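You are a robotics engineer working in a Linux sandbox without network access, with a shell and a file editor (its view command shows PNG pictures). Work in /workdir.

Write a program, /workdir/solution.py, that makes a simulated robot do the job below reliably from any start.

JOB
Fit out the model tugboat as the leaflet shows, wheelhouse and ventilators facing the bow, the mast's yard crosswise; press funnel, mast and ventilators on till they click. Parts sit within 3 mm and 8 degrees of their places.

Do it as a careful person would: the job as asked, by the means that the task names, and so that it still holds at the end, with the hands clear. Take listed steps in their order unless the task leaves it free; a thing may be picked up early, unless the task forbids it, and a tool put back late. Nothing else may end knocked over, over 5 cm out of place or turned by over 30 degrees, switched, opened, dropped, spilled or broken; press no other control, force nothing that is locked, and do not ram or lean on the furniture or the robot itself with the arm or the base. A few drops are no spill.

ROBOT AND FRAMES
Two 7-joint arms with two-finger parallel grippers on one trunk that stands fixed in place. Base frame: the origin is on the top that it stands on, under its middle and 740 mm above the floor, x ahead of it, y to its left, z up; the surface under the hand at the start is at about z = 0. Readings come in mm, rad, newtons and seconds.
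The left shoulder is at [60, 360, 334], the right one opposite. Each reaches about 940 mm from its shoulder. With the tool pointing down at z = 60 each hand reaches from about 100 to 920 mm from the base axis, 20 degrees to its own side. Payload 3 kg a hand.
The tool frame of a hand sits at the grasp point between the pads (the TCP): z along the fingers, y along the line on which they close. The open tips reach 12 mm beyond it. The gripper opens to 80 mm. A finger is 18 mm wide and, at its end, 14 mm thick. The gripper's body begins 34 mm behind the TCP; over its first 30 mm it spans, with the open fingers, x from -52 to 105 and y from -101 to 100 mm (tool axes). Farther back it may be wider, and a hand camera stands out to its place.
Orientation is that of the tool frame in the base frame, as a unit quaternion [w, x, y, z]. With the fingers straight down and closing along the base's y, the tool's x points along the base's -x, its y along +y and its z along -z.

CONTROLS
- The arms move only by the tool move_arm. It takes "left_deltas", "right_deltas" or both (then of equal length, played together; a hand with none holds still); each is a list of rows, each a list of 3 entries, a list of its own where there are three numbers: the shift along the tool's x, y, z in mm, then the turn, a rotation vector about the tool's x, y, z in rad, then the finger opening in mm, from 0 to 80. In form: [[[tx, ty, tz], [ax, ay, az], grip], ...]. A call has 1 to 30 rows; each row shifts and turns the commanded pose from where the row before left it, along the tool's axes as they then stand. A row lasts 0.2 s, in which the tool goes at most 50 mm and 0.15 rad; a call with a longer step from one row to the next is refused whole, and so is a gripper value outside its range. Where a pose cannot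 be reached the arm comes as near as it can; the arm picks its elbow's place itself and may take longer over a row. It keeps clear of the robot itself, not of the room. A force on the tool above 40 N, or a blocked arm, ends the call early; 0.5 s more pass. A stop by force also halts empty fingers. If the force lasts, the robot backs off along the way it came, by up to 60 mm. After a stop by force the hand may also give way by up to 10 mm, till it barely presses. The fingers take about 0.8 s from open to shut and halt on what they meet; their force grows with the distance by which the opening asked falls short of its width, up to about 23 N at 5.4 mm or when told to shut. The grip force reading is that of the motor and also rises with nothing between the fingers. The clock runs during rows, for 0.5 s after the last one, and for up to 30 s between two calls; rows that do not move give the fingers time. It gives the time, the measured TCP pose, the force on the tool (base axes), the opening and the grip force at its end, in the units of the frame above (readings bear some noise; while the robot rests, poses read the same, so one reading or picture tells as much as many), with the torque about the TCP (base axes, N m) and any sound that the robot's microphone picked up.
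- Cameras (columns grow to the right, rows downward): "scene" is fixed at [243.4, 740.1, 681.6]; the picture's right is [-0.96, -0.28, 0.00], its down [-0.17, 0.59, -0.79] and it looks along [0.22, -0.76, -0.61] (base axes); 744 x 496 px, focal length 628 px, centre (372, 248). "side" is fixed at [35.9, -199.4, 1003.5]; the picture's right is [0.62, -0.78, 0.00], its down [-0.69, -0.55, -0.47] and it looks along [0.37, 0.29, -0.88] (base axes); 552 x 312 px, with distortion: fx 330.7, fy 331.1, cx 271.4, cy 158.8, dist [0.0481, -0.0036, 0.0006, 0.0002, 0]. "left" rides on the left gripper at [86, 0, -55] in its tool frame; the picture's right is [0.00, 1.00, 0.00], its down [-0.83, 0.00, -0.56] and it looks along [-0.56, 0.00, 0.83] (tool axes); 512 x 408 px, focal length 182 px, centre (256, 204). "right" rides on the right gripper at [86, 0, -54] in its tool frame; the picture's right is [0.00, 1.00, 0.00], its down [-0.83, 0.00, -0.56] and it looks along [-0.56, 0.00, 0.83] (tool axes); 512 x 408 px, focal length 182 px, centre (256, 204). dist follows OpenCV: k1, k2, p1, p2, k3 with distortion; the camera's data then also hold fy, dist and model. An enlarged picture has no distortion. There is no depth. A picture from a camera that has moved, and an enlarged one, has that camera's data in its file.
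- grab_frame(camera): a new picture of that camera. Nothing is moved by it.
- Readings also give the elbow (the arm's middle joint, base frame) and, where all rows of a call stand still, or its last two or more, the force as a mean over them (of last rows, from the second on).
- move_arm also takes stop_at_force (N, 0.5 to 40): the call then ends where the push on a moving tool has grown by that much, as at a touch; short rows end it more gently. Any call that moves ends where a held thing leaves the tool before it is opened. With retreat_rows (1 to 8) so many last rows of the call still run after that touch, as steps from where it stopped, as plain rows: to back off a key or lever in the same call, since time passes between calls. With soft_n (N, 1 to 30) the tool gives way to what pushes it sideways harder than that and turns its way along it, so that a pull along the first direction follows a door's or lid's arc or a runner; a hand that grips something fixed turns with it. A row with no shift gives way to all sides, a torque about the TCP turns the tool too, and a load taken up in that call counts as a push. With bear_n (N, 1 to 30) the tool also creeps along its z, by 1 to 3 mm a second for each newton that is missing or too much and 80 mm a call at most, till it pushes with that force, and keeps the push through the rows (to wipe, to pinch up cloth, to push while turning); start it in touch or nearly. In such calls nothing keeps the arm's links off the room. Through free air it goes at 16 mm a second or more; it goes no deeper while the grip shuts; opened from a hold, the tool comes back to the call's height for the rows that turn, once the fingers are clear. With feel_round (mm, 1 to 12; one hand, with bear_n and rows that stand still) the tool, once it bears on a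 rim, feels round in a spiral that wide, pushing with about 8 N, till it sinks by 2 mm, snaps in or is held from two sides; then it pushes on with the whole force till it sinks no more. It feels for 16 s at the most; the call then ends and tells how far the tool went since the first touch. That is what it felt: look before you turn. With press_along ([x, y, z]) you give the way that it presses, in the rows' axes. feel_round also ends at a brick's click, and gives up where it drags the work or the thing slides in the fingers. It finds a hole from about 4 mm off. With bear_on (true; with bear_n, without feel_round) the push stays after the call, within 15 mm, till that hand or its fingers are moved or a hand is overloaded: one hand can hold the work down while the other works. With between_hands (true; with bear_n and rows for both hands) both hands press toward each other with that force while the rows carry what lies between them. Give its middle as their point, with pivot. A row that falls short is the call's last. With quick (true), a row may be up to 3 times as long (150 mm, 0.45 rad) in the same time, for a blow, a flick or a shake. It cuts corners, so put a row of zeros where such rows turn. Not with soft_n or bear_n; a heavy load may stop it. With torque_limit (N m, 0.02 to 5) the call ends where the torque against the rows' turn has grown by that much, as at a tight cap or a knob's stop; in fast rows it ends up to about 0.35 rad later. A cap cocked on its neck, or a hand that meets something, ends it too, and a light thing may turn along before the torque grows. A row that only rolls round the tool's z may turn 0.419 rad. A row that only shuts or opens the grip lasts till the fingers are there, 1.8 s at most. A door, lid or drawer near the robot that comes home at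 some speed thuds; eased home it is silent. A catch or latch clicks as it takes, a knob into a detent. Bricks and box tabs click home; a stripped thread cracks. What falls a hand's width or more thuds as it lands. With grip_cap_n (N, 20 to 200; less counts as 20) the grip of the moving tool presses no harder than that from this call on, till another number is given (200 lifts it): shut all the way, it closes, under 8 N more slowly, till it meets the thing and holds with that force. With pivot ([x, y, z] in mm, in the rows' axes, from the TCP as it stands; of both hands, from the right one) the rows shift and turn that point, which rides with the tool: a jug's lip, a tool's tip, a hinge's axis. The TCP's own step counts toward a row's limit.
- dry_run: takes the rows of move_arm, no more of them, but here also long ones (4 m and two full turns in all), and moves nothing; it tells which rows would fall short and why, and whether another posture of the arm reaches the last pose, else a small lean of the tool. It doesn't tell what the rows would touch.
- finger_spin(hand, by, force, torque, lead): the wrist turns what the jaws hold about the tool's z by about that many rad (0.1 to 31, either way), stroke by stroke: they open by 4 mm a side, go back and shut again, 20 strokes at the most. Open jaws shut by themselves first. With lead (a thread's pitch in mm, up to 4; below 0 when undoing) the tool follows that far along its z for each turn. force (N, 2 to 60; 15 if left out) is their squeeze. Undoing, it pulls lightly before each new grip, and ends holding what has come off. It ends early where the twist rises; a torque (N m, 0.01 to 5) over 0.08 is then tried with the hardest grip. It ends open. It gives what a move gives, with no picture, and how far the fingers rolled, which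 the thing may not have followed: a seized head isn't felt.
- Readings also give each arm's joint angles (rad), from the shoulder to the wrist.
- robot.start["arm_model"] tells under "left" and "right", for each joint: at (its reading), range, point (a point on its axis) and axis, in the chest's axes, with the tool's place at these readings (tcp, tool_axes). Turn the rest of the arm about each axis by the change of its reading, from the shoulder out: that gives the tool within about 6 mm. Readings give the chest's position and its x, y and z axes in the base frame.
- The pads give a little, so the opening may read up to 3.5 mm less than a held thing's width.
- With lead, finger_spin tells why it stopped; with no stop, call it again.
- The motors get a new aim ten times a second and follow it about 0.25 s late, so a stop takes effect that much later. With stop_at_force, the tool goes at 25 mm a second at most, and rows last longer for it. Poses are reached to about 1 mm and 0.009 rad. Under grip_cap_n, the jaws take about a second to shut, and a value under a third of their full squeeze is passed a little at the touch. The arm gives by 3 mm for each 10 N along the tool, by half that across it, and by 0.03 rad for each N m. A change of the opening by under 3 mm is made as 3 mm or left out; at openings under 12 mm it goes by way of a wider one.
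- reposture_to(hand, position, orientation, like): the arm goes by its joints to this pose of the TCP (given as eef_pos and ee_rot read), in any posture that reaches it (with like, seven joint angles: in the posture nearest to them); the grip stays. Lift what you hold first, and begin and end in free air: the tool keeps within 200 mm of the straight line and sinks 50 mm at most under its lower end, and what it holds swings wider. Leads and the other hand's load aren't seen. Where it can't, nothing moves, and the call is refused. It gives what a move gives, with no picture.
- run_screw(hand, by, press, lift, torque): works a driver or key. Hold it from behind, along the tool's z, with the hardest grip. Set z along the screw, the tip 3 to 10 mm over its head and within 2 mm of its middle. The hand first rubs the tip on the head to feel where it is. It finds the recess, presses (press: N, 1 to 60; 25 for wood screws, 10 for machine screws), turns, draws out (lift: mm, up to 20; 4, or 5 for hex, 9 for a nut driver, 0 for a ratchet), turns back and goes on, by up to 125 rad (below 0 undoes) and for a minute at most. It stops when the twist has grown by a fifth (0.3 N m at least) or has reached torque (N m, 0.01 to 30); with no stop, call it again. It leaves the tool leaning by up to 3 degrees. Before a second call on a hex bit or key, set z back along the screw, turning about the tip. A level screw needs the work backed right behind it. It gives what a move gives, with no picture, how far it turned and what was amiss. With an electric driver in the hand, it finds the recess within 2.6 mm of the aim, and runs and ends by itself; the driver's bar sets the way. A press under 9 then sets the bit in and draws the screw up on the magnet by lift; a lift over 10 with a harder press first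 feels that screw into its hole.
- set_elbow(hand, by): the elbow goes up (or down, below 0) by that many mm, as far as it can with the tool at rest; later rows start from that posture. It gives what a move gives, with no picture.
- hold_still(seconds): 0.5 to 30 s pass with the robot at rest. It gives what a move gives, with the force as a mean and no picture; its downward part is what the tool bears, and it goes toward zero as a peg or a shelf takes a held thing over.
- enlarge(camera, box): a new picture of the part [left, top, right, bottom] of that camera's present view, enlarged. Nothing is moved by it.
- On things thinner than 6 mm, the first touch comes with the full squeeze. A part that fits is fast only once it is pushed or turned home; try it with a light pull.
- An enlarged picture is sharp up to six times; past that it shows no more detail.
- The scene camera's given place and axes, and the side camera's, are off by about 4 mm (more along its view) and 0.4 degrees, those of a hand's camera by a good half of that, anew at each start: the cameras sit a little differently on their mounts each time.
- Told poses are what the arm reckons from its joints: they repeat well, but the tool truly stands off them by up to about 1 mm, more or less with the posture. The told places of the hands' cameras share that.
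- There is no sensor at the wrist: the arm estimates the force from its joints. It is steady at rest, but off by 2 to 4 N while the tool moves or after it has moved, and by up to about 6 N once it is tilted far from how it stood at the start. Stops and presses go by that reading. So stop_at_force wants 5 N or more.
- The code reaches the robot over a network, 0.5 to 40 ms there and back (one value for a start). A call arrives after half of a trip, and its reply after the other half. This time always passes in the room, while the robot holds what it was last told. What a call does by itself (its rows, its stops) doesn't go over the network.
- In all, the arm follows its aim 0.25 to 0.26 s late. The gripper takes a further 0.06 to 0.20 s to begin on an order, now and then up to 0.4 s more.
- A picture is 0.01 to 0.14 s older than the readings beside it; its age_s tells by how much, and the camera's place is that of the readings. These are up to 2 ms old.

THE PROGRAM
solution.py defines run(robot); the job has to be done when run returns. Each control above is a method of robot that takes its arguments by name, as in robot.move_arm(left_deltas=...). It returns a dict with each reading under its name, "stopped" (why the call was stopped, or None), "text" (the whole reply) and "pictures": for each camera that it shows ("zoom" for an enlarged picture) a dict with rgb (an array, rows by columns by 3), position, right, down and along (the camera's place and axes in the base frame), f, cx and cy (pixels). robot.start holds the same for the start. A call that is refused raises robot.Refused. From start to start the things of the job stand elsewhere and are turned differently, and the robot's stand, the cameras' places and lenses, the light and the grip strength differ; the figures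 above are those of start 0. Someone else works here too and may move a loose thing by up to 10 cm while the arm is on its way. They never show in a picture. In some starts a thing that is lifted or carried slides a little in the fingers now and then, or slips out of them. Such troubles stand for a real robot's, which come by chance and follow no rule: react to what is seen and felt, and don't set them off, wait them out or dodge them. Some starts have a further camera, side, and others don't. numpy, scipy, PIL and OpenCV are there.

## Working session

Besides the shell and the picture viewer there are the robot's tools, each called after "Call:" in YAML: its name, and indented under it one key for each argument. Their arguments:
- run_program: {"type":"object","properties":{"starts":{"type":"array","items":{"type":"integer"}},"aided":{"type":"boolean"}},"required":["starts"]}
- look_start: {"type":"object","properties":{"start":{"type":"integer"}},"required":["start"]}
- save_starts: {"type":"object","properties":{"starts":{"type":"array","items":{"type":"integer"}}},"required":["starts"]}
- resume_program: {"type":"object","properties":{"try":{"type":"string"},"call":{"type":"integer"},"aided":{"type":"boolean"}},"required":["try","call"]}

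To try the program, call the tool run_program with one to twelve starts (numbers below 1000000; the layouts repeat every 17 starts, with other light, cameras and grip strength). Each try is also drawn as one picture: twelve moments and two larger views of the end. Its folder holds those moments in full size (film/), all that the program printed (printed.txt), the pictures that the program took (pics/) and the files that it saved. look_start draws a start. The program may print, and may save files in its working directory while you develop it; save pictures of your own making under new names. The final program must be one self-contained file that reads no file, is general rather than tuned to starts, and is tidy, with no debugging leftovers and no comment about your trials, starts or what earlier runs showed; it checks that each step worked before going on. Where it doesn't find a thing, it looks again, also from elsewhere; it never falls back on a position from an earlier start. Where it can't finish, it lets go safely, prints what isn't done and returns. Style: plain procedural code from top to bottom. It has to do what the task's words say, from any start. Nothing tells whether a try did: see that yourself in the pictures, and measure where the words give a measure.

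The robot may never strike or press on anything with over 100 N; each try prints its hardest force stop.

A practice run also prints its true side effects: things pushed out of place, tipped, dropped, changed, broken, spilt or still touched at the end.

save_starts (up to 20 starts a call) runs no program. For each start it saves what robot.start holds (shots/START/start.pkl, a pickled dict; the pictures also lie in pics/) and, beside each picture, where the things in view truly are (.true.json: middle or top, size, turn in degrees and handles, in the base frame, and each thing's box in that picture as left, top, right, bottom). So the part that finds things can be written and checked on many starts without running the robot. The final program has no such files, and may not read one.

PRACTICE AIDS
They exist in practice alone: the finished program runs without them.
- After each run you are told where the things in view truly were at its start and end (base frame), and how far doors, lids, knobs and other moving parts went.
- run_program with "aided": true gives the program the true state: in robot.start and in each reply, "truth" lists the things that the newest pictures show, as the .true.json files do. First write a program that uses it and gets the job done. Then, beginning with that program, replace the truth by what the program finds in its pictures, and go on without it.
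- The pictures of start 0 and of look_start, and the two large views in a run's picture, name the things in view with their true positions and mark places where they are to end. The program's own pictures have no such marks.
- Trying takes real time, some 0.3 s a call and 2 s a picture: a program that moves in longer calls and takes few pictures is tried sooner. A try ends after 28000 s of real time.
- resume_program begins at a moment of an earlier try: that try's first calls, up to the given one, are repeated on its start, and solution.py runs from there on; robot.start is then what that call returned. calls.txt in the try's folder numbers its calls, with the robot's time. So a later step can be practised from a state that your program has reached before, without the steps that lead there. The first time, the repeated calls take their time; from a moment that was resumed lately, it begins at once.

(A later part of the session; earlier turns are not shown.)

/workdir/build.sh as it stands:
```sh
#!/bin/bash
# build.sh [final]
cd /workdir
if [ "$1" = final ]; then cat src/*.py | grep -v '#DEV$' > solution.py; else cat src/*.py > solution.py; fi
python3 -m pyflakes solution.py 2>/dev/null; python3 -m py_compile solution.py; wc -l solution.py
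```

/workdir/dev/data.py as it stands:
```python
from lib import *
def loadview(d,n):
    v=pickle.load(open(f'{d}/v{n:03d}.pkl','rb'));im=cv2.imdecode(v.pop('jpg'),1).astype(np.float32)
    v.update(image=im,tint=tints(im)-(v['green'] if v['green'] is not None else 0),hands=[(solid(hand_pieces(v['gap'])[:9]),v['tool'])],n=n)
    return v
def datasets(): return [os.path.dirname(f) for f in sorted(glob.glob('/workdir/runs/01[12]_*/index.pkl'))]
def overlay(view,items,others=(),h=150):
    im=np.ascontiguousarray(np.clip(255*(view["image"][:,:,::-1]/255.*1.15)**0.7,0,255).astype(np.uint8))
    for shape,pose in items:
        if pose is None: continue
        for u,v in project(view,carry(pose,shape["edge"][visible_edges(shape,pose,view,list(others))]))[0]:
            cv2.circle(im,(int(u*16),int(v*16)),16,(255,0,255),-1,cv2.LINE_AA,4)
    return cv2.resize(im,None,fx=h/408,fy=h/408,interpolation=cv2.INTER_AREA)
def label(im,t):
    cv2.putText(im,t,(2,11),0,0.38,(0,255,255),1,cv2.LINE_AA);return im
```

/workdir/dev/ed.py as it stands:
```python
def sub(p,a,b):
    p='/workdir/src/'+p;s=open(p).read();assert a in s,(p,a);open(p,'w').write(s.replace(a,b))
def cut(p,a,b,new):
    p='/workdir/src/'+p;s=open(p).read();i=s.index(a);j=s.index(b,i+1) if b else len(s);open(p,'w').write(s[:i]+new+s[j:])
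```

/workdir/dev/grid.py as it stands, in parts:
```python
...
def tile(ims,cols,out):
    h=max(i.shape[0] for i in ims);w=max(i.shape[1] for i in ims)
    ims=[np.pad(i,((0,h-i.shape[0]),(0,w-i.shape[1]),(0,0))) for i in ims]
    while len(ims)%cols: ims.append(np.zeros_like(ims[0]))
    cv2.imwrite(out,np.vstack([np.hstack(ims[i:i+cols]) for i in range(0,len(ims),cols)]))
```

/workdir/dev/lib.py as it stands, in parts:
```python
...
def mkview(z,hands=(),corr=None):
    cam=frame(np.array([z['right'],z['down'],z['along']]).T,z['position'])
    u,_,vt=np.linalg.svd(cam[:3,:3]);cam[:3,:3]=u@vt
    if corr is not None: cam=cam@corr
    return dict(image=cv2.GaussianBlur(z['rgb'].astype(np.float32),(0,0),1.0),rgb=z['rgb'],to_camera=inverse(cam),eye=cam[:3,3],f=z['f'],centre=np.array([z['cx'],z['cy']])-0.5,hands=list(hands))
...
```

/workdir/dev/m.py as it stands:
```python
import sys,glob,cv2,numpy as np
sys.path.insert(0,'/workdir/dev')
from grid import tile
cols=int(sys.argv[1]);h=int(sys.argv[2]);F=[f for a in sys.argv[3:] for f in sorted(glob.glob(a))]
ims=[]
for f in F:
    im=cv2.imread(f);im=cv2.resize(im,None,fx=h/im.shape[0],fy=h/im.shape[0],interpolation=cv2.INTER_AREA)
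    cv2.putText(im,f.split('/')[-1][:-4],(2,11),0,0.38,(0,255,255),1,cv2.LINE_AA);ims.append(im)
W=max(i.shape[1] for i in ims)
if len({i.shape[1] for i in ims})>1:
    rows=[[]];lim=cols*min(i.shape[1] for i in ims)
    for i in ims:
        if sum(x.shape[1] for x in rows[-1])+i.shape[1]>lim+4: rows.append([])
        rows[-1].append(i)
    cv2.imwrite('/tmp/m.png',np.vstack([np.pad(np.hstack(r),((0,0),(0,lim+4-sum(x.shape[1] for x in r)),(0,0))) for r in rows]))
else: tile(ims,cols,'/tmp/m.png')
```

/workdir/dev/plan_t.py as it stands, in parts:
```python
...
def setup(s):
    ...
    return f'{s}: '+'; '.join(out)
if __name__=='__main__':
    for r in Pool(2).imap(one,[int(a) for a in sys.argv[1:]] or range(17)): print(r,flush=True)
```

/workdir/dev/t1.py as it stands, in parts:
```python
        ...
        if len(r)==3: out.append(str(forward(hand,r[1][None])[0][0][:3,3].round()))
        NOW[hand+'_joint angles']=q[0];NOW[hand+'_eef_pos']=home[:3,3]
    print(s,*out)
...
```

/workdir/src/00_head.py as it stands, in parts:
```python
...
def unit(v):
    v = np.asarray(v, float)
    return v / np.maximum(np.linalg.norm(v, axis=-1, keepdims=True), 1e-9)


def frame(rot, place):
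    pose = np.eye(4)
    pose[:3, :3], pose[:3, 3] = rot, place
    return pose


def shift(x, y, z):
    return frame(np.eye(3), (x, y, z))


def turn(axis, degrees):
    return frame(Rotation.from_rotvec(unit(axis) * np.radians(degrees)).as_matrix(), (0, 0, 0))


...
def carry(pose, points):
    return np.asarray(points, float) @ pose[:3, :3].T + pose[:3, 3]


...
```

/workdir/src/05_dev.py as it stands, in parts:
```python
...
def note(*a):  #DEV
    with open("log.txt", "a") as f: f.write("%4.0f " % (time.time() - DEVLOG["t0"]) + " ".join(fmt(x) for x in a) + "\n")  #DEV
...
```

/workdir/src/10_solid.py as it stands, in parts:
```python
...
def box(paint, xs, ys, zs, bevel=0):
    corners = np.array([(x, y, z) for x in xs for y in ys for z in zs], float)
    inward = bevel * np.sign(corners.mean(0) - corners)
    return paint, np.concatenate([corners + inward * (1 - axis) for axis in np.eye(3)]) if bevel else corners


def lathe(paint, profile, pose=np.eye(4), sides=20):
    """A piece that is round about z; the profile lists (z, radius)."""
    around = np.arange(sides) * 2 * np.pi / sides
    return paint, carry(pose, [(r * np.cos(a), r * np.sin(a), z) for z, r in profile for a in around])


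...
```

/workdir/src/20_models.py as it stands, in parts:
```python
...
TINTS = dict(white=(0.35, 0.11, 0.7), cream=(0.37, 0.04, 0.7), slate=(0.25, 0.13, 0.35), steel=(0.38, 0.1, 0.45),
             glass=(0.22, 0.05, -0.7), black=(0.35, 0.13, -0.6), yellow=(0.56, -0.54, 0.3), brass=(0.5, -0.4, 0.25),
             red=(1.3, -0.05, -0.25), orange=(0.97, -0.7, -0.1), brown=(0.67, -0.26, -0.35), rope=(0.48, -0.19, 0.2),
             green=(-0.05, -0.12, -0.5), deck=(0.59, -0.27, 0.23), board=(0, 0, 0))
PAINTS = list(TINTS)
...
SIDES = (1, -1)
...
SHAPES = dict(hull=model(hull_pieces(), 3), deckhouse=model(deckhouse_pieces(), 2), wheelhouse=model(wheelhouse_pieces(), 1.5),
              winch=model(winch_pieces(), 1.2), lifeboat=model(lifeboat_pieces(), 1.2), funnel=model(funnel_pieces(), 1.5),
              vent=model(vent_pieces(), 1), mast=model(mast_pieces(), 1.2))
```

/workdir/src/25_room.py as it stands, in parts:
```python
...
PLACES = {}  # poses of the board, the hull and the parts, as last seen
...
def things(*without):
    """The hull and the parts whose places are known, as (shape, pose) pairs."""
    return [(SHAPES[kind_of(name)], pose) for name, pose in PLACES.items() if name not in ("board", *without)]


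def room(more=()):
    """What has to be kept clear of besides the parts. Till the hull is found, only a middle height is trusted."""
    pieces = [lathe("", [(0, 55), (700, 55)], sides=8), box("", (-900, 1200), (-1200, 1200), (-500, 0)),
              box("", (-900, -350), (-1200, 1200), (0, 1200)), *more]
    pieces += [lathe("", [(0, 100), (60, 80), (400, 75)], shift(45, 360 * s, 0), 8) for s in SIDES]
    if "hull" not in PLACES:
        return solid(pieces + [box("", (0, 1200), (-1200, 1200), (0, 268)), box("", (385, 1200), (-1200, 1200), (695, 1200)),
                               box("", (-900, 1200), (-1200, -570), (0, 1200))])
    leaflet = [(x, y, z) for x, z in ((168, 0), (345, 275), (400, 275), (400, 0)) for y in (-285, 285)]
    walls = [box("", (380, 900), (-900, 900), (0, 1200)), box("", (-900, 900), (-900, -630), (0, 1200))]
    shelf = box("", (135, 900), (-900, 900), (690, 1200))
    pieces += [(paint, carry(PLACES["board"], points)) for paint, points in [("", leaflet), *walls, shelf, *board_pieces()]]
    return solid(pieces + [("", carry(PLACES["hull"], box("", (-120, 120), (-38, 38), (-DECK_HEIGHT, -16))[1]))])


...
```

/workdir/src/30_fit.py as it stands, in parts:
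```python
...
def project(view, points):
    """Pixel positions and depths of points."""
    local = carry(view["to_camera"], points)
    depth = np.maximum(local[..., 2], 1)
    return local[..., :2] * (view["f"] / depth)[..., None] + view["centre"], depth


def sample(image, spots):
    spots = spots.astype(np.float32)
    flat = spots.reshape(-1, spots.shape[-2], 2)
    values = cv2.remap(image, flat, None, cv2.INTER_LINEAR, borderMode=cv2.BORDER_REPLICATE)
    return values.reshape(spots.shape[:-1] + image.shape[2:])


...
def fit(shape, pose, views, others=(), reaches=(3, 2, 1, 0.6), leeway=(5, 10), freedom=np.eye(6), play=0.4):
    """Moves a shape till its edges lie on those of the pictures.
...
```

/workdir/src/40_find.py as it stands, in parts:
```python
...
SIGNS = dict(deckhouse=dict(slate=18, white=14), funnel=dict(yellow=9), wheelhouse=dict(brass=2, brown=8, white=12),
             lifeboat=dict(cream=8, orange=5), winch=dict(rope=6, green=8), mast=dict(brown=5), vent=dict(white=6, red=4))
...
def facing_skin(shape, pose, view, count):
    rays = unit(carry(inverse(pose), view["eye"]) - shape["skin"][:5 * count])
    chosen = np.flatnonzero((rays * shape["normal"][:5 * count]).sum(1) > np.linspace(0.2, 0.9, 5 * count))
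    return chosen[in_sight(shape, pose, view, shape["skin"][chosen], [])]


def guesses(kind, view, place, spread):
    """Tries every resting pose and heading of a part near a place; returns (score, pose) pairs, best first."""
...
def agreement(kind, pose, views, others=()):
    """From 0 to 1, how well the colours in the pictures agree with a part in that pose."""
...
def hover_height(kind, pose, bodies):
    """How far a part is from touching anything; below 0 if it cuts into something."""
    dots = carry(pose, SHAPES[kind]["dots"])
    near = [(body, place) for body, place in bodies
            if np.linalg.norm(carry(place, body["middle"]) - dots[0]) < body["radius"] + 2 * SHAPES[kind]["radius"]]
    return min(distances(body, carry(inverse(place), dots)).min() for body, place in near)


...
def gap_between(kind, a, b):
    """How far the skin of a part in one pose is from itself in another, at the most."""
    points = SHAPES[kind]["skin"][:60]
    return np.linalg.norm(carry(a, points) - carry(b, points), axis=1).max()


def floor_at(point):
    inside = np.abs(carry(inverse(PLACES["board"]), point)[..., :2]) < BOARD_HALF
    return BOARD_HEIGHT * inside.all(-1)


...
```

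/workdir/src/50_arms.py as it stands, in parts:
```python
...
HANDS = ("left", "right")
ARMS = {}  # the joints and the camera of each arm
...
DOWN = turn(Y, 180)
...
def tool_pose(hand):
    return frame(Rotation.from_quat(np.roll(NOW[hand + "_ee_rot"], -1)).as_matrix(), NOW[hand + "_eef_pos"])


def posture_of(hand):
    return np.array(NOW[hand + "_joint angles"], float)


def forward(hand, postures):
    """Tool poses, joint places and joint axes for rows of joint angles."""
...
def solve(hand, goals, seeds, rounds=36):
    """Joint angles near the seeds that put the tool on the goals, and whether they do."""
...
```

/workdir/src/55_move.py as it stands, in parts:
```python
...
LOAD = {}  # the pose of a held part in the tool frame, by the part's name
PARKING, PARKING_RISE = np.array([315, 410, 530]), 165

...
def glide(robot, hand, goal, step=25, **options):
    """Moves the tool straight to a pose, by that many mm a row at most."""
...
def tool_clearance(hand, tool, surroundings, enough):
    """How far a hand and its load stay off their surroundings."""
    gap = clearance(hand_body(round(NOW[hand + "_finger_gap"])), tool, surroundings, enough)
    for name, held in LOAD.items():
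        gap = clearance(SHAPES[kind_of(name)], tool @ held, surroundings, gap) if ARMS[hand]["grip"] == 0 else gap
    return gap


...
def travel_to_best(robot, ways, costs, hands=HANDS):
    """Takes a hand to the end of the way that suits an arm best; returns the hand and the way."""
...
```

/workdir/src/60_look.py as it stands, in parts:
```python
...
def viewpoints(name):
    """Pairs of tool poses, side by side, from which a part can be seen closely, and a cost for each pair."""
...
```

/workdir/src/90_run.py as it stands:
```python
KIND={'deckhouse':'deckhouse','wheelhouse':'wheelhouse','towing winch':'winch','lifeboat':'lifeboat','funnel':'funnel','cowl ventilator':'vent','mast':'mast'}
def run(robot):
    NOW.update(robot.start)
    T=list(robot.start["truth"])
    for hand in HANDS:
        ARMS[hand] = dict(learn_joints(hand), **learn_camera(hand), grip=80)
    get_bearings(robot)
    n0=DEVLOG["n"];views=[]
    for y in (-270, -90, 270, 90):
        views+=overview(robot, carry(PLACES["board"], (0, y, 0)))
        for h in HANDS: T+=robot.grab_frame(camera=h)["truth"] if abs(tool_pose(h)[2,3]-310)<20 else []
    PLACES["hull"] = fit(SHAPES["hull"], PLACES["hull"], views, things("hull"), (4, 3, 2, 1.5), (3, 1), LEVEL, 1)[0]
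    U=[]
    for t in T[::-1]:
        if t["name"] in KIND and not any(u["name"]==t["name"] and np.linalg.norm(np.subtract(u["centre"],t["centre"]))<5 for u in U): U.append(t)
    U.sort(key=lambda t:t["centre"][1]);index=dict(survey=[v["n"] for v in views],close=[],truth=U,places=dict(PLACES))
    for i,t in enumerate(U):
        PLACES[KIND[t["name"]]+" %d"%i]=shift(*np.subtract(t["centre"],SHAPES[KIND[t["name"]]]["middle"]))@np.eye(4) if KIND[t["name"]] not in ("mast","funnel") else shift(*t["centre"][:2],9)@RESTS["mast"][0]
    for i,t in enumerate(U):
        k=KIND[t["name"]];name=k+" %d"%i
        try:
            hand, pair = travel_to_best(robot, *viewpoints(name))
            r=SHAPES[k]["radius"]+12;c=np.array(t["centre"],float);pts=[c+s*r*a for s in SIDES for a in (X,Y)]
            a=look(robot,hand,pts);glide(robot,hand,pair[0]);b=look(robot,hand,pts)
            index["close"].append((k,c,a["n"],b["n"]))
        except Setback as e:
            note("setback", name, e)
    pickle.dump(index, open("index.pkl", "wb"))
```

```bash
cd /workdir/dev; python3 - <<'E'
from ed import *
sub('55_move.py','np.array([315, 410, 530]), 165','np.array([305, 410, 530]), 150')
sub('25_room.py','(385, 1200)','(398, 1200)')
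sub('25_room.py','(135, 900), (-900, 900), (690, 1200)','(143, 900), (-900, 900), (695, 1200)')
sub('90_run.py','def run(robot):','''def run(robot):
    try: main(robot)
    except Exception as e:
        import traceback; note(traceback.format_exc()); print("CRASH", repr(e))
def main(robot):''')
E
cat > mock.py <<'E'
from plan_t import *
os.chdir('/tmp')
class Mock:
    class Refused(Exception): pass
    def __init__(s): s.t=0;s.n=0;s.low=99
    def reply(s,hand,q,gap=None):
        T=forward(hand,q[None])[0][0];s.n+=1
        r={hand+'_joint angles':q,hand+'_eef_pos':T[:3,3],hand+'_ee_rot':np.roll(Rotation.from_matrix(T[:3,:3]).as_quat(),1),'stopped':None,'time':s.t,'text':''}
        if gap is not None: r[hand+'_finger_gap']=gap
        return r
    def reposture_to(s,hand,position,orientation,like): s.t+=1.6;return s.reply(hand,np.array(like))
    def move_arm(s,left_deltas=None,right_deltas=None,**k):
        hand='left' if left_deltas else 'right';T=tool_pose(hand);q=posture_of(hand)
        for a,b,g in left_deltas or right_deltas:
            assert np.linalg.norm(a)<=50 and np.linalg.norm(b)<=.15
            T=T@frame(Rotation.from_rotvec(b).as_matrix(),a);Q,ok=solve(hand,T[None],q[None],8);q=Q[0];s.t+=.2
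            if not ok[0]: print('short',hand,T[:3,3].round())
        s.t+=.5
        return s.reply(hand,q,g if g else 20)
def tour(s):
    setup(s);P=dict(PLACES);PLACES.clear();R=Mock();t=time.time();out=[]
    for h in HANDS: ARMS[h]['grip']=80
    try:
        for hand,side in zip(HANDS,SIDES):
            travel_to_best(R,[[shift(340,60*side,335)@turn(Y,10)@DOWN]],0,[hand]);PLACES.update(board=P['board'],hull=P['hull'])
        for y in (-270,-90,270,90):
            place=carry(PLACES['board'],(0,y,0));travel_to_best(R,[[shift(place[0]+42,place[1],310)@turn(Y,20)@DOWN]],0)
        PLACES.update(P)
        for n in sorted((n for n in PARTS if n in PLACES),key=lambda n:PLACES[n][1,3]):
            h,pair=travel_to_best(R,*viewpoints(n));glide(R,h,pair[0]);out.append(h[0])
    except Setback as e: out.append(str(e))
    return f'{s} {"".join(out)} calls {R.n} t {R.t:.0f} cpu {time.time()-t:.0f}'
if __name__=='__main__':
    for r in Pool(2).imap(tour,[int(a) for a in sys.argv[1:]] or range(17)): print(r,flush=True)
E
export OMP_NUM_THREADS=1 OPENBLAS_NUM_THREADS=1; python3 mock.py 2>&1 | tail -30; cd ..; ./build.sh
```

```text
0 lllllllr calls 48 t 70 cpu 5
1 lllllrrr calls 49 t 73 cpu 5
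2 llllllr calls 43 t 64 cpu 4
3 lllllrrr calls 44 t 66 cpu 5
4 rlllllr calls 59 t 87 cpu 4
5 lrllllrr calls 59 t 88 cpu 5
6 lllllllr calls 47 t 70 cpu 4
7 rllllll calls 49 t 74 cpu 4
8 rllllrrr calls 58 t 87 cpu 4
9 llllrrrr calls 49 t 73 cpu 4
10 llllllr calls 45 t 67 cpu 4
11 llllrrrr calls 46 t 68 cpu 4
12 llno arm reaches there calls 47 t 70 cpu 2
13 lllllrrr calls 48 t 72 cpu 5
14 lllllllr calls 52 t 75 cpu 5
15 lllllrrr calls 45 t 67 cpu 5
16 lllrrrrr calls 47 t 71 cpu 5
1214 solution.py
```

```bash
cd /workdir/dev; python3 - <<'E'
from lib import *
ims=[]
for s in (4,12):
    z=pickle.load(open(f'/workdir/shots/{s}/start.pkl','rb'))['pictures']['scene'];v=mkview(z);im=np.ascontiguousarray(np.clip(255*(z['rgb'][:,:,::-1]/255.)**.6,0,255).astype(np.uint8))
    for x in range(-200,101,50):
        p=project(v,np.array([(x,0,0),(x,0,600.)]))[0].astype(int);cv2.line(im,tuple(p[0]),tuple(p[1]),(0,255,255) if x else (0,0,255),1)
    for zz in range(0,601,100):
        p=project(v,np.array([(-200,0,zz),(100.,0,zz)]))[0].astype(int);cv2.line(im,tuple(p[0]),tuple(p[1]),(0,255,255),1)
    ims.append(im[:400,400:])
cv2.imwrite('/tmp/m.png',np.hstack(ims))
E
```

```text
(no output)
```

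View /tmp/m.png

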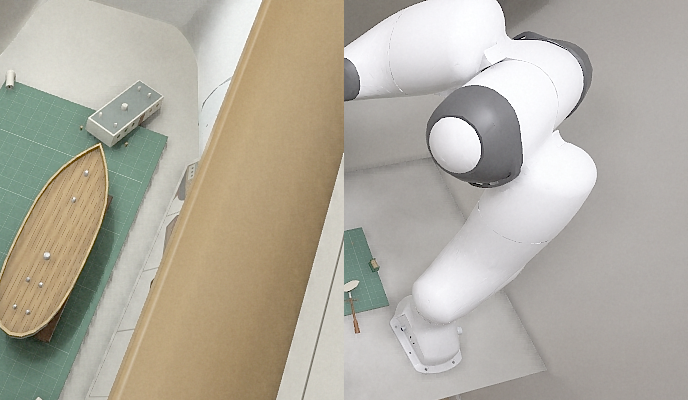

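```bash
cd /workdir/dev; python3 - <<'E'
from lib import *
ims=[]
for s in range(17):
  for cam,z in pickle.load(open(f'/workdir/shots/{s}/start.pkl','rb'))['pictures'].items():
    if cam in HANDS: continue
    v=mkview(z);c,d=project(v,np.array((0,0,170.)))
    if not (0<c[0]<z['rgb'].shape[1] and 0<c[1]<z['rgb'].shape[0]) or abs(v['eye'][1])<400: continue
    im=np.ascontiguousarray(np.clip(255*(z['rgb'][:,:,::-1]/255.)**.6,0,255).astype(np.uint8))
    for x in range(-100,101,50):
        p=project(v,np.array([(x,0,0),(x,0,400.)]))[0].astype(int);cv2.line(im,tuple(map(int,p[0])),tuple(map(int,p[1])),(0,255,255) if x else (0,0,255),1)
    for zz in range(0,401,100):
        p=project(v,np.array([(-100,0,zz),(100.,0,zz)]))[0].astype(int);cv2.line(im,tuple(map(int,p[0])),tuple(map(int,p[1])),(0,255,255),1)
    im=np.pad(im,((140,140),(140,140),(0,0)));u,w=c.astype(int);ims.append(im[w:w+280,u+30:u+250])
print(len(ims));tile(ims[:5],5,'/tmp/m.png')
E
```

```text
13
```

View /tmp/m.png

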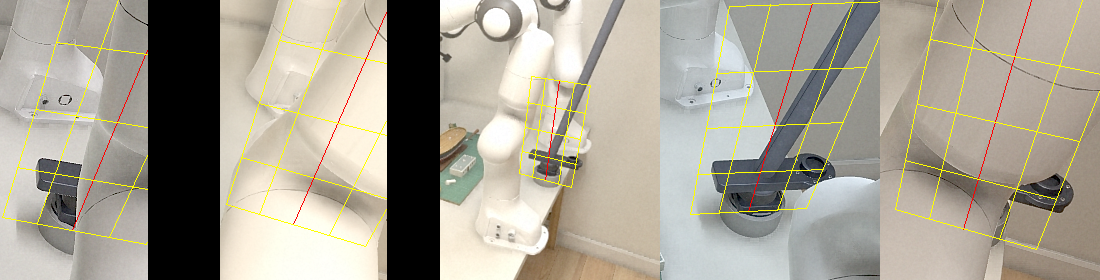

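```bash
cd /workdir/dev; python3 - <<'E'
from ed import *
cut('25_room.py','    pieces = [lathe("", [(0, 55), (700','    pieces += [lathe("", [(0, 100)','''    pole = [(x + dx, y, z) for x, z in ((0, 100), (-190, 700)) for dx in (-32, 32) for y in (-32, 32)]
    pieces = [lathe("", [(0, 56), (60, 56)], sides=8), box("", (-130, 70), (-34, 34), (50, 108)), ("", np.array(pole, float)),
              box("", (-900, 1200), (-1200, 1200), (-500, 0)), box("", (-900, -350), (-1200, 1200), (0, 1200)), *more]
''')
E
export OMP_NUM_THREADS=1 OPENBLAS_NUM_THREADS=1; python3 mock.py 12 4 2>&1 | tail -30; cd ..; ./build.sh; rm -rf runs/012_*
```

```text
12 llno arm reaches there calls 45 t 67 cpu 2
4 rlllllr calls 59 t 87 cpu 4
1215 solution.py
```

Call:
run_program:
  starts: [19,20,21,29,30,33]
  aided: true

```text
start 19: the program ran to its end; ended at 73 s after 84 calls; force stops 0; side effects: none; picture: runs/013_start19/film.png
truly, at the start (base frame, mm): deckhouse middle [203.0, 52.0, 27.0], turned 106.0 degrees; wheelhouse middle [230.0, -229.0, 34.0], turned -162.0 degrees; towing winch middle [276.0, -129.0, 24.0], turned 75.0 degrees; lifeboat middle [226.0, -304.0, 23.0], turned -44.0 degrees; funnel middle [287.0, 195.0, 23.0], turned 24.0 degrees; cowl ventilator middle [277.0, -14.0, 16.0], turned -129.0 degrees; cowl ventilator middle [286.0, 47.0, 16.0], turned 0.0 degrees; mast middle [287.0, -308.0, 14.0], turned -96.0 degrees; tugboat leaflet middle [560.0, -102.0, 133.0], turned -91.0 degrees; tugboat hull middle [360.0, -59.0, 47.0], turned -90.0 degrees; green project board middle [305.0, -59.0, 9.0], turned -90.0 degrees
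truly, at the end (base frame, mm): deckhouse middle [203.0, 52.0, 27.0], turned 106.0 degrees; wheelhouse middle [230.0, -229.0, 34.0], turned -162.0 degrees; towing winch middle [276.0, -129.0, 24.0], turned 75.0 degrees; lifeboat middle [226.0, -304.0, 23.0], turned -44.0 degrees; funnel middle [287.0, 195.0, 23.0], turned 24.0 degrees; cowl ventilator middle [277.0, -14.0, 16.0], turned -129.0 degrees; cowl ventilator middle [286.0, 47.0, 16.0], turned 0.0 degrees; mast middle [287.0, -308.0, 14.0], turned -96.0 degrees; tugboat hull middle [360.0, -59.0, 47.0], turned -90.0 degrees; green project board middle [305.0, -59.0, 9.0], turned -90.0 degrees; tugboat leaflet middle [560.0, -102.0, 133.0], turned -91.0 degrees

start 20: the program ran to its end; ended at 74 s after 82 calls; force stops 0; side effects: none; picture: runs/013_start20/film.png
truly, at the start (base frame, mm): deckhouse middle [205.0, 221.0, 25.0], turned -108.0 degrees; wheelhouse middle [229.0, -58.0, 34.0], turned -39.0 degrees; towing winch middle [286.0, -212.0, 24.0], turned 138.0 degrees; lifeboat middle [306.0, -39.0, 23.0], turned 47.0 degrees; funnel middle [330.0, 175.0, 23.0], turned -84.0 degrees; cowl ventilator middle [174.0, 138.0, 7.0], turned 2.0 degrees; cowl ventilator middle [285.0, 97.0, 16.0], turned -151.0 degrees; mast middle [233.0, -232.0, 14.0], turned 118.0 degrees; tugboat leaflet middle [615.0, -29.0, 133.0], turned -89.0 degrees; tugboat hull middle [410.0, -9.0, 47.0], turned -90.0 degrees
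truly, at the end (base frame, mm): deckhouse middle [205.0, 221.0, 25.0], turned -108.0 degrees; wheelhouse middle [229.0, -58.0, 34.0], turned -39.0 degrees; towing winch middle [286.0, -212.0, 24.0], turned 138.0 degrees; lifeboat middle [306.0, -39.0, 23.0], turned 47.0 degrees; funnel middle [330.0, 175.0, 23.0], turned -84.0 degrees; cowl ventilator middle [174.0, 138.0, 7.0], turned 2.0 degrees; cowl ventilator middle [285.0, 97.0, 16.0], turned -151.0 degrees; mast middle [233.0, -232.0, 14.0], turned 118.0 degrees; green project board middle [355.0, -9.0, 9.0], turned -90.0 degrees; tugboat hull middle [410.0, -9.0, 47.0], turned -90.0 degrees

start 21: the program ran to its end; ended at 100 s after 96 calls; force stops 0; side effects: none; picture: runs/013_start21/film.png
truly, at the start (base frame, mm): deckhouse middle [418.0, 221.0, 26.0], turned -110.0 degrees; wheelhouse middle [484.0, -292.0, 34.0], turned -16.0 degrees; towing winch middle [332.0, -181.0, 24.0], turned -16.0 degrees; lifeboat middle [284.0, -291.0, 23.0], turned -97.0 degrees; funnel middle [156.0, -22.0, 14.0], turned 2.0 degrees; cowl ventilator middle [220.0, -80.0, 16.0], turned -11.0 degrees; cowl ventilator middle [224.0, 211.0, 16.0], turned -67.0 degrees; mast middle [258.0, -186.0, 14.0], turned -97.0 degrees; tugboat leaflet middle [627.0, -29.0, 133.0], turned -91.0 degrees; tugboat hull middle [410.0, -59.0, 47.0], turned -90.0 degrees
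truly, at the end (base frame, mm): deckhouse middle [418.0, 221.0, 26.0], turned -110.0 degrees; wheelhouse middle [484.0, -292.0, 34.0], turned -16.0 degrees; towing winch middle [332.0, -181.0, 24.0], turned -16.0 degrees; lifeboat middle [284.0, -291.0, 23.0], turned -97.0 degrees; funnel middle [156.0, -22.0, 14.0], turned 2.0 degrees; cowl ventilator middle [220.0, -80.0, 16.0], turned -11.0 degrees; cowl ventilator middle [224.0, 211.0, 16.0], turned -67.0 degrees; mast middle [258.0, -186.0, 14.0], turned -97.0 degrees; tugboat hull middle [410.0, -59.0, 47.0], turned -90.0 degrees; green project board middle [355.0, -59.0, 9.0], turned -90.0 degrees; tugboat leaflet middle [627.0, -29.0, 133.0], turned -91.0 degrees

start 29: the program ran to its end; ended at 112 s after 102 calls; force stops 0; side effects: none; picture: runs/013_start29/film.png
truly, at the start (base frame, mm): deckhouse middle [130.0, 84.0, 27.0], turned -129.0 degrees; wheelhouse middle [99.0, -65.0, 30.0], turned -128.0 degrees; towing winch middle [244.0, -276.0, 24.0], turned 98.0 degrees; lifeboat middle [193.0, -184.0, 23.0], turned 16.0 degrees; funnel middle [224.0, 212.0, 23.0], turned -81.0 degrees; cowl ventilator middle [235.0, 260.0, 16.0], turned 142.0 degrees; cowl ventilator middle [269.0, 286.0, 7.0], turned 101.0 degrees; mast middle [117.0, -172.0, 12.0], turned -116.0 degrees; tugboat leaflet middle [519.0, 11.0, 133.0], turned -87.0 degrees; tugboat hull middle [310.0, -9.0, 47.0], turned -90.0 degrees
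truly, at the end (base frame, mm): deckhouse middle [130.0, 84.0, 27.0], turned -129.0 degrees; wheelhouse middle [99.0, -65.0, 30.0], turned -128.0 degrees; towing winch middle [244.0, -276.0, 24.0], turned 98.0 degrees; lifeboat middle [193.0, -184.0, 23.0], turned 16.0 degrees; funnel middle [224.0, 212.0, 23.0], turned -81.0 degrees; cowl ventilator middle [235.0, 260.0, 16.0], turned 142.0 degrees; cowl ventilator middle [269.0, 286.0, 7.0], turned 101.0 degrees; mast middle [117.0, -172.0, 12.0], turned -116.0 degrees; tugboat hull middle [310.0, -9.0, 47.0], turned -90.0 degrees; green project board middle [255.0, -9.0, 9.0], turned -90.0 degrees; tugboat leaflet middle [519.0, 11.0, 133.0], turned -87.0 degrees

start 30: the program ran to its end; ended at 76 s after 84 calls; force stops 0; side effects: none; picture: runs/013_start30/film.png
truly, at the start (base frame, mm): deckhouse middle [373.0, 247.0, 27.0], turned 156.0 degrees; wheelhouse middle [315.0, -258.0, 34.0], turned -27.0 degrees; towing winch middle [328.0, -102.0, 24.0], turned 97.0 degrees; lifeboat middle [261.0, -250.0, 23.0], turned 172.0 degrees; funnel middle [264.0, 259.0, 23.0], turned -118.0 degrees; cowl ventilator middle [205.0, 76.0, 11.0], turned 119.0 degrees; cowl ventilator middle [221.0, 255.0, 16.0], turned 113.0 degrees; mast middle [209.0, -177.0, 11.0], turned 175.0 degrees; tugboat leaflet middle [619.0, -16.0, 133.0], turned -91.0 degrees; tugboat hull middle [410.0, -9.0, 47.0], turned -90.0 degrees; green project board middle [355.0, -9.0, 9.0], turned -90.0 degrees
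truly, at the end (base frame, mm): deckhouse middle [373.0, 247.0, 27.0], turned 156.0 degrees; wheelhouse middle [315.0, -258.0, 34.0], turned -27.0 degrees; towing winch middle [328.0, -102.0, 24.0], turned 97.0 degrees; lifeboat middle [261.0, -250.0, 23.0], turned 172.0 degrees; funnel middle [264.0, 259.0, 23.0], turned -118.0 degrees; cowl ventilator middle [205.0, 76.0, 11.0], turned 119.0 degrees; cowl ventilator middle [221.0, 255.0, 16.0], turned 113.0 degrees; mast middle [209.0, -177.0, 11.0], turned 175.0 degrees; green project board middle [355.0, -9.0, 9.0], turned -90.0 degrees; tugboat hull middle [410.0, -9.0, 47.0], turned -90.0 degrees; tugboat leaflet middle [619.0, -16.0, 133.0], turned -91.0 degrees

start 33: the program ran to its end; ended at 76 s after 84 calls; force stops 0; side effects: none; picture: runs/013_start33/film.png
truly, at the start (base frame, mm): deckhouse middle [209.0, 145.0, 26.0], turned 132.0 degrees; wheelhouse middle [412.0, -184.0, 34.0], turned 31.0 degrees; towing winch middle [179.0, 55.0, 11.0], turned -24.0 degrees; lifeboat middle [304.0, -188.0, 23.0], turned 177.0 degrees; funnel middle [258.0, 293.0, 23.0], turned -32.0 degrees; cowl ventilator middle [303.0, 261.0, 16.0], turned 21.0 degrees; cowl ventilator middle [404.0, 283.0, 16.0], turned 22.0 degrees; mast middle [475.0, -239.0, 12.0], turned -158.0 degrees; tugboat leaflet middle [630.0, 70.0, 133.0], turned -89.0 degrees; tugboat hull middle [410.0, 41.0, 47.0], turned -90.0 degrees; green project board middle [355.0, 41.0, 9.0], turned -90.0 degrees
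truly, at the end (base frame, mm): deckhouse middle [209.0, 145.0, 26.0], turned 132.0 degrees; wheelhouse middle [412.0, -184.0, 34.0], turned 31.0 degrees; towing winch middle [179.0, 55.0, 11.0], turned -24.0 degrees; lifeboat middle [304.0, -188.0, 23.0], turned 177.0 degrees; funnel middle [258.0, 293.0, 23.0], turned -32.0 degrees; cowl ventilator middle [303.0, 261.0, 16.0], turned 21.0 degrees; cowl ventilator middle [404.0, 283.0, 16.0], turned 22.0 degrees; mast middle [475.0, -239.0, 12.0], turned -158.0 degrees; green project board middle [355.0, 41.0, 9.0], turned -90.0 degrees; tugboat hull middle [410.0, 41.0, 47.0], turned -90.0 degrees; tugboat leaflet middle [630.0, 70.0, 133.0], turned -89.0 degrees
```

```bash
cd /workdir/dev; sed -i 's#01\[12\]_#01[13]_#' data.py
cat > cand.py <<'E'
from data import *
from multiprocessing import Pool
cv2.setNumThreads(1)
def cands(kind,views,place,spread,others):
    shape, bodies = SHAPES[kind], [(room(), np.eye(4))] + others
    best_view=views[0];starts=[];ray=unit(best_view["eye"]-place);out=[]
    for g, start in guesses(kind, best_view, place, spread):
        if len(starts) < 6 and all(gap_between(kind, start, pose) > 0.25 * shape["radius"] for pose in starts): starts.append(start)
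    for pose in starts:
        for reaches in ((4, 3, 2), (2, 1.5, 1)):
            pose = shift(*-np.clip(hover_height(kind, pose, bodies), -9, 9) * ray / ray[2]) @ pose
            pose, share = fit(shape, pose, views, others, reaches, (3, 12), play=0.7)
        out.append((pose,share,hover_height(kind,pose,bodies)))
    return out
def one(d):
    I=pickle.load(open(d+'/index.pkl','rb'));PLACES.clear();PLACES.update(I['places']);R=[];rng=np.random.default_rng(1)
    for k,c,a,b in I['close']:
        V=[loadview(d,a),loadview(d,b)];p=np.r_[c[:2]+rng.normal(size=2)*2,floor_at(c)]
        R.append((d,a,b,k,c,True,cands(k,V,p,14,things())))
        for k2 in {'vent',rng.choice(['winch','wheelhouse','lifeboat','mast'])}:
            p=np.r_[c[:2]+rng.normal(size=2)*10,floor_at(c)]
            if any(KIND[t['name']]==k2 and np.linalg.norm(np.subtract(t['centre'],p)[:2])<30+SHAPES[k2]['radius'] for t in I['truth']): continue
            if SHAPES[k2]['radius']<SHAPES[k]['radius']+12: R.append((d,a,b,str(k2),p,False,cands(k2,V,p,14,things())))
    return R
if __name__=='__main__':
    R=sum(Pool(2).map(one,datasets(),1),[]);pickle.dump(R,open('cands.pkl','wb'));print(len(R),sum(r[5] for r in R))
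E
export OMP_NUM_THREADS=1 OPENBLAS_NUM_THREADS=1; time python3 cand.py; python3 - <<'E'
from data import *
R=pickle.load(open('cands.pkl','rb'));ims=[]
for d,a,b,k,c,pos,C in R:
    if pos and k=='vent':
        v=loadview(d,a);C=sorted(C,key=lambda c:-c[1]);im=overlay(v,[(SHAPES[k],C[0][0])],h=130)[10:120,26:136]
        ims.append(label(np.ascontiguousarray(im),'%s %.2f %.2f'%(d[-2:],C[0][1],C[1][1])))
tile(ims,9,'/tmp/m.png')
E
```

```text
265 103
real	1m34.856s
user	2m57.016s
sys	0m0.293s
```

View /tmp/m.png

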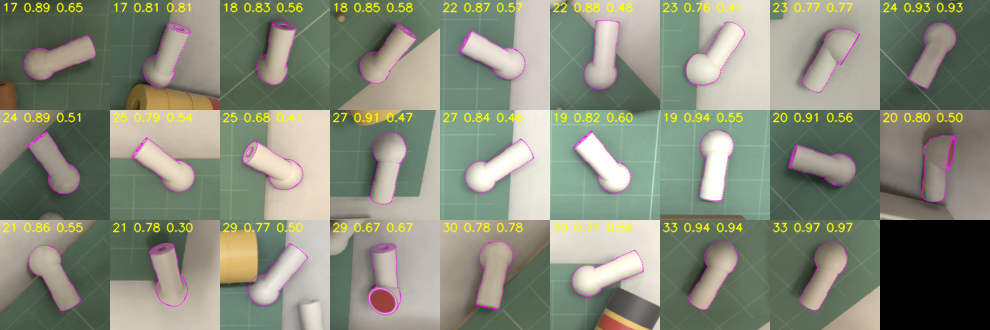

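```bash
cd /workdir/dev; export OMP_NUM_THREADS=1 OPENBLAS_NUM_THREADS=1; cat > feat.py <<'E'
from data import *
R=pickle.load(open('cands.pkl','rb'));out=[]
T=np.array(list(TINTS.values()))
def lik(tint,paint,dark,base=.035):
    off=tint-paint;lee=base+0.2*np.linalg.norm(paint[...,:2]-T[0,:2],axis=-1)+0.05*np.clip(-off[...,2]-.3,0,2)
    m=(off[...,0]**2+off[...,1]**2)/lee**2+(off[...,2]/np.where(off[...,2]>0,.3,dark))**2
    return 1/(1+m/3)**2
def agr(k,pose,V,dark):
    sh=SHAPES[k];M=[np.zeros(1)]
    for v in V:
        s=facing_skin(sh,pose,v,100)
        if len(s): M.append(lik(sample(v['tint'],project(v,carry(pose,sh['skin'][s]))[0]),T[sh['paint'][s]],dark))
    return np.concatenate(M).mean()
for d,a,b,k,c,pos,C in R:
    I=pickle.load(open(d+'/index.pkl','rb'));V=[loadview(d,a),loadview(d,b)]
    out.append((d,a,k,c,pos,[(p,s,h,agreement(k,p,V),agr(k,p,V,1.2)) for p,s,h in C]))
pickle.dump(out,open('feat.pkl','wb'))
E
python3 feat.py; python3 - <<'E'
from data import *
F=pickle.load(open('feat.pkl','rb'))
for k in SIGNS:
    P=[];N=[];W=[]
    for d,a,kk,c,pos,C in F:
        if kk!=k: continue
        sc=lambda x:x[1]*x[4]**.5/(1+(x[2]/6)**2)
        C=sorted(C,key=lambda x:-sc(x));b=C[0]
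        if pos:
            P.append((sc(b),b[1],b[3],b[4],b[2],np.linalg.norm((carry(b[0],SHAPES[k]['middle'])-c)[:2]),int(d[-2:])))
            sym=[np.eye(4)]+([turn(Z,180)] if k in('winch','mast') else [turn(Z,x) for x in range(0,360,10)] if k=='funnel' else [])
            o=[x for x in C if min(gap_between(k,x[0],b[0]@s) for s in sym)>6]
            if o: W.append((sc(o[0])/sc(b),int(d[-2:])))
        else: N.append((sc(b),b[1],b[3],b[4],b[2],int(d[-2:])))
    P=np.array(sorted(P));print(k,'pos med',np.median(P,0)[:6],'maxerr',P[:,5].max().round(1));print(P[:3]);print(' rival',np.array(sorted(W)[-3:]).ravel())
    if N: print(' neg',len(N),np.array(sorted(N)[-2:]).ravel())
E
```

```text
deckhouse pos med [ 0.69  0.82  0.6   0.71 -0.15  1.46] maxerr 2.6
[[ 0.56  0.81  0.38  0.5  -0.78  2.57 20.  ]
 [ 0.59  0.79  0.6   0.63 -1.54  1.46 30.  ]
 [ 0.65  0.82  0.56  0.64  0.78  1.36 27.  ]]
 rival [ 0.79 22.    0.8  17.    0.8  25.  ]
funnel pos med [ 0.72  0.88  0.62  0.7  -0.2   0.94] maxerr 2.4
[[ 0.63  0.87  0.52  0.52 -0.2   0.32 29.  ]
 [ 0.67  0.88  0.58  0.6   0.42  0.54 23.  ]
 [ 0.69  0.91  0.59  0.59 -0.51  1.31 33.  ]]
 rival [ 0.47 24.    0.47 29.    0.5  20.  ]
wheelhouse pos med [ 0.41  0.72  0.51  0.56 -1.58  1.78] maxerr 3.8
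[[ 0.3   0.72  0.12  0.18 -1.01  2.12 20.  ]
 [ 0.33  0.67  0.24  0.31 -2.23  1.78 30.  ]
 [ 0.33  0.69  0.1   0.25 -1.19  2.33 17.  ]]
 rival [ 0.91 19.    0.97 18.    0.98 29.  ]
 neg 6 [ 0.26  0.34  0.68  0.74 -1.88 24.    0.38  0.43  0.8   0.81 -1.19 25.  ]
lifeboat pos med [0.7  0.88 0.52 0.64 0.09 1.76] maxerr 3.7
[[ 0.46  0.96  0.21  0.23  0.09  1.65 20.  ]
 [ 0.57  0.84  0.39  0.47 -0.69  3.55 27.  ]
 [ 0.61  0.85  0.37  0.51 -0.21  2.63 21.  ]]
 rival [ 0.64 21.    0.64 30.    0.83 23.  ]
 neg 25 [ 0.18  0.22  0.61  0.71  0.62 22.    0.2   0.26  0.5   0.62 -0.82 29.  ]
winch pos med [ 0.57  0.73  0.56  0.61 -0.56  1.53] maxerr 9.9
[[ 0.08  0.33  0.32  0.35 -7.21  9.93 27.  ]
 [ 0.48  0.7   0.56  0.6  -2.07  2.11 30.  ]
 [ 0.51  0.67  0.5   0.57 -0.56  1.72 20.  ]]
 rival [ 0.57 23.    0.61 30.    0.77 27.  ]
 neg 57 [ 0.29  0.35  0.68  0.71 -0.59 33.    0.34  0.45  0.54  0.57  0.28 24.  ]
mast pos med [ 0.17  0.34  0.31  0.37 -2.77 15.68] maxerr 26.3
[[ 0.11  0.27  0.29  0.37 -4.49 17.77 17.  ]
 [ 0.11  0.34  0.26  0.27 -4.4  10.82 20.  ]
 [ 0.13  0.3   0.26  0.26 -2.73 26.31 24.  ]]
 rival [ 0.99 24.    0.99 17.    1.   27.  ]
vent pos med [ 0.55  0.84  0.45  0.48 -0.85  1.54] maxerr 2.4
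[[ 0.38  0.78  0.16  0.25 -0.85  2.02 21.  ]
 [ 0.39  0.77  0.28  0.29 -1.37  1.98 23.  ]
 [ 0.42  0.89  0.15  0.22 -0.71  1.31 17.  ]]
 rival [ 0.69 19.    0.7  17.    0.72 18.  ]
 neg 74 [ 0.37  0.46  0.65  0.65 -0.31 19.    0.43  0.51  0.7   0.73 -0.54 30.  ]
```

```bash
cd /workdir/dev; export OMP_NUM_THREADS=1 OPENBLAS_NUM_THREADS=1; python3 - <<'E'
from data import *
F=pickle.load(open('feat.pkl','rb'));ims=[];ST={}
for d,a,k,c,pos,C in F:
    if not pos: continue
    b=max(C,key=lambda x:x[1]*x[4]**.3)
    if k=='wheelhouse' or (k=='winch' and d[-2:]=='27'):
        for n in (a,a+1)[:1+(k=='winch')]: ims.append(label(np.ascontiguousarray(overlay(loadview(d,n),[(SHAPES[k],b[0])],h=150)[8:142,27:161]),'%s %.2f %.2f'%(d[-2:],b[1],b[4])))
    if b[1]>.6:
        sh=SHAPES[k]
        for n in (a,a+1):
            v=loadview(d,n);s=facing_skin(sh,b[0],v,300);t=sample(v['tint'],project(v,carry(b[0],sh['skin'][s]))[0])
            for p in np.unique(sh['paint'][s]):
                if (sh['paint'][s]==p).sum()>5: ST.setdefault((k,PAINTS[p]),[]).append(np.median(t[sh['paint'][s]==p],0))
tile(ims,8,'/tmp/m.png')
for (k,p),t in sorted(ST.items()): print(k,p,len(t),np.median(t,0),np.std(t,0),'model',TINTS[p],'corr',np.corrcoef(np.array(t).T)[2,:2] if len(t)>3 else '')
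E
```

```text
deckhouse brown 5 [ 0.56 -0.22 -0.81] [0.05 0.09 0.24] model (0.67, -0.26, -0.35) corr [0.27 0.37]
deckhouse glass 5 [ 0.37 -0.11 -0.46] [0.05 0.08 0.27] model (0.22, 0.05, -0.7) corr [0.15 0.2 ]
deckhouse slate 26 [ 0.26  0.11 -0.03] [0.01 0.02 0.29] model (0.25, 0.13, 0.35) corr [-0.61  0.67]
deckhouse white 26 [0.35 0.08 0.42] [0.01 0.02 0.25] model (0.35, 0.11, 0.7) corr [-0.56  0.72]
funnel black 26 [ 0.35  0.16 -0.69] [0.01 0.02 0.23] model (0.35, 0.13, -0.6) corr [-0.73  0.75]
funnel red 26 [ 1.39 -0.02 -0.42] [0.04 0.02 0.21] model (1.3, -0.05, -0.25) corr [-0.21  0.57]
funnel yellow 26 [ 0.59 -0.58  0.2 ] [0.02 0.02 0.2 ] model (0.56, -0.54, 0.3) corr [-0.74  0.39]
lifeboat brown 10 [ 0.69 -0.29 -1.11] [0.07 0.05 0.53] model (0.67, -0.26, -0.35) corr [0.19 0.51]
lifeboat cream 26 [0.38 0.01 0.55] [0.02 0.03 0.21] model (0.37, 0.04, 0.7) corr [-0.71  0.8 ]
lifeboat orange 2 [ 0.97 -0.73 -0.01] [0.   0.   0.01] model (0.97, -0.7, -0.1) corr 
vent black 9 [ 0.38  0.06 -0.17] [0.01 0.03 0.39] model (0.35, 0.13, -0.6) corr [-0.25  0.87]
vent red 4 [ 1.35 -0.02 -0.56] [0.13 0.02 0.24] model (1.3, -0.05, -0.25) corr [-0.52  1.  ]
vent white 52 [0.36 0.08 0.61] [0.02 0.03 0.26] model (0.35, 0.11, 0.7) corr [-0.72  0.83]
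wheelhouse brass 20 [ 0.6  -0.84 -0.18] [0.02 0.08 0.16] model (0.5, -0.4, 0.25) corr [-0.71  0.88]
wheelhouse brown 8 [ 0.65 -0.32 -1.03] [0.06 0.06 0.21] model (0.67, -0.26, -0.35) corr [-0.41  0.75]
wheelhouse glass 8 [ 0.03  0.17 -0.94] [0.06 0.05 0.22] model (0.22, 0.05, -0.7) corr [0.43 0.07]
wheelhouse white 20 [0.36 0.1  0.66] [0.02 0.04 0.31] model (0.35, 0.11, 0.7) corr [-0.89  0.95]
winch green 26 [-0.01 -0.14 -0.52] [0.06 0.08 0.31] model (-0.05, -0.12, -0.5) corr [0.67 0.94]
winch rope 26 [ 0.49 -0.22  0.03] [0.02 0.03 0.21] model (0.48, -0.19, 0.2) corr [-0.74  0.79]
```

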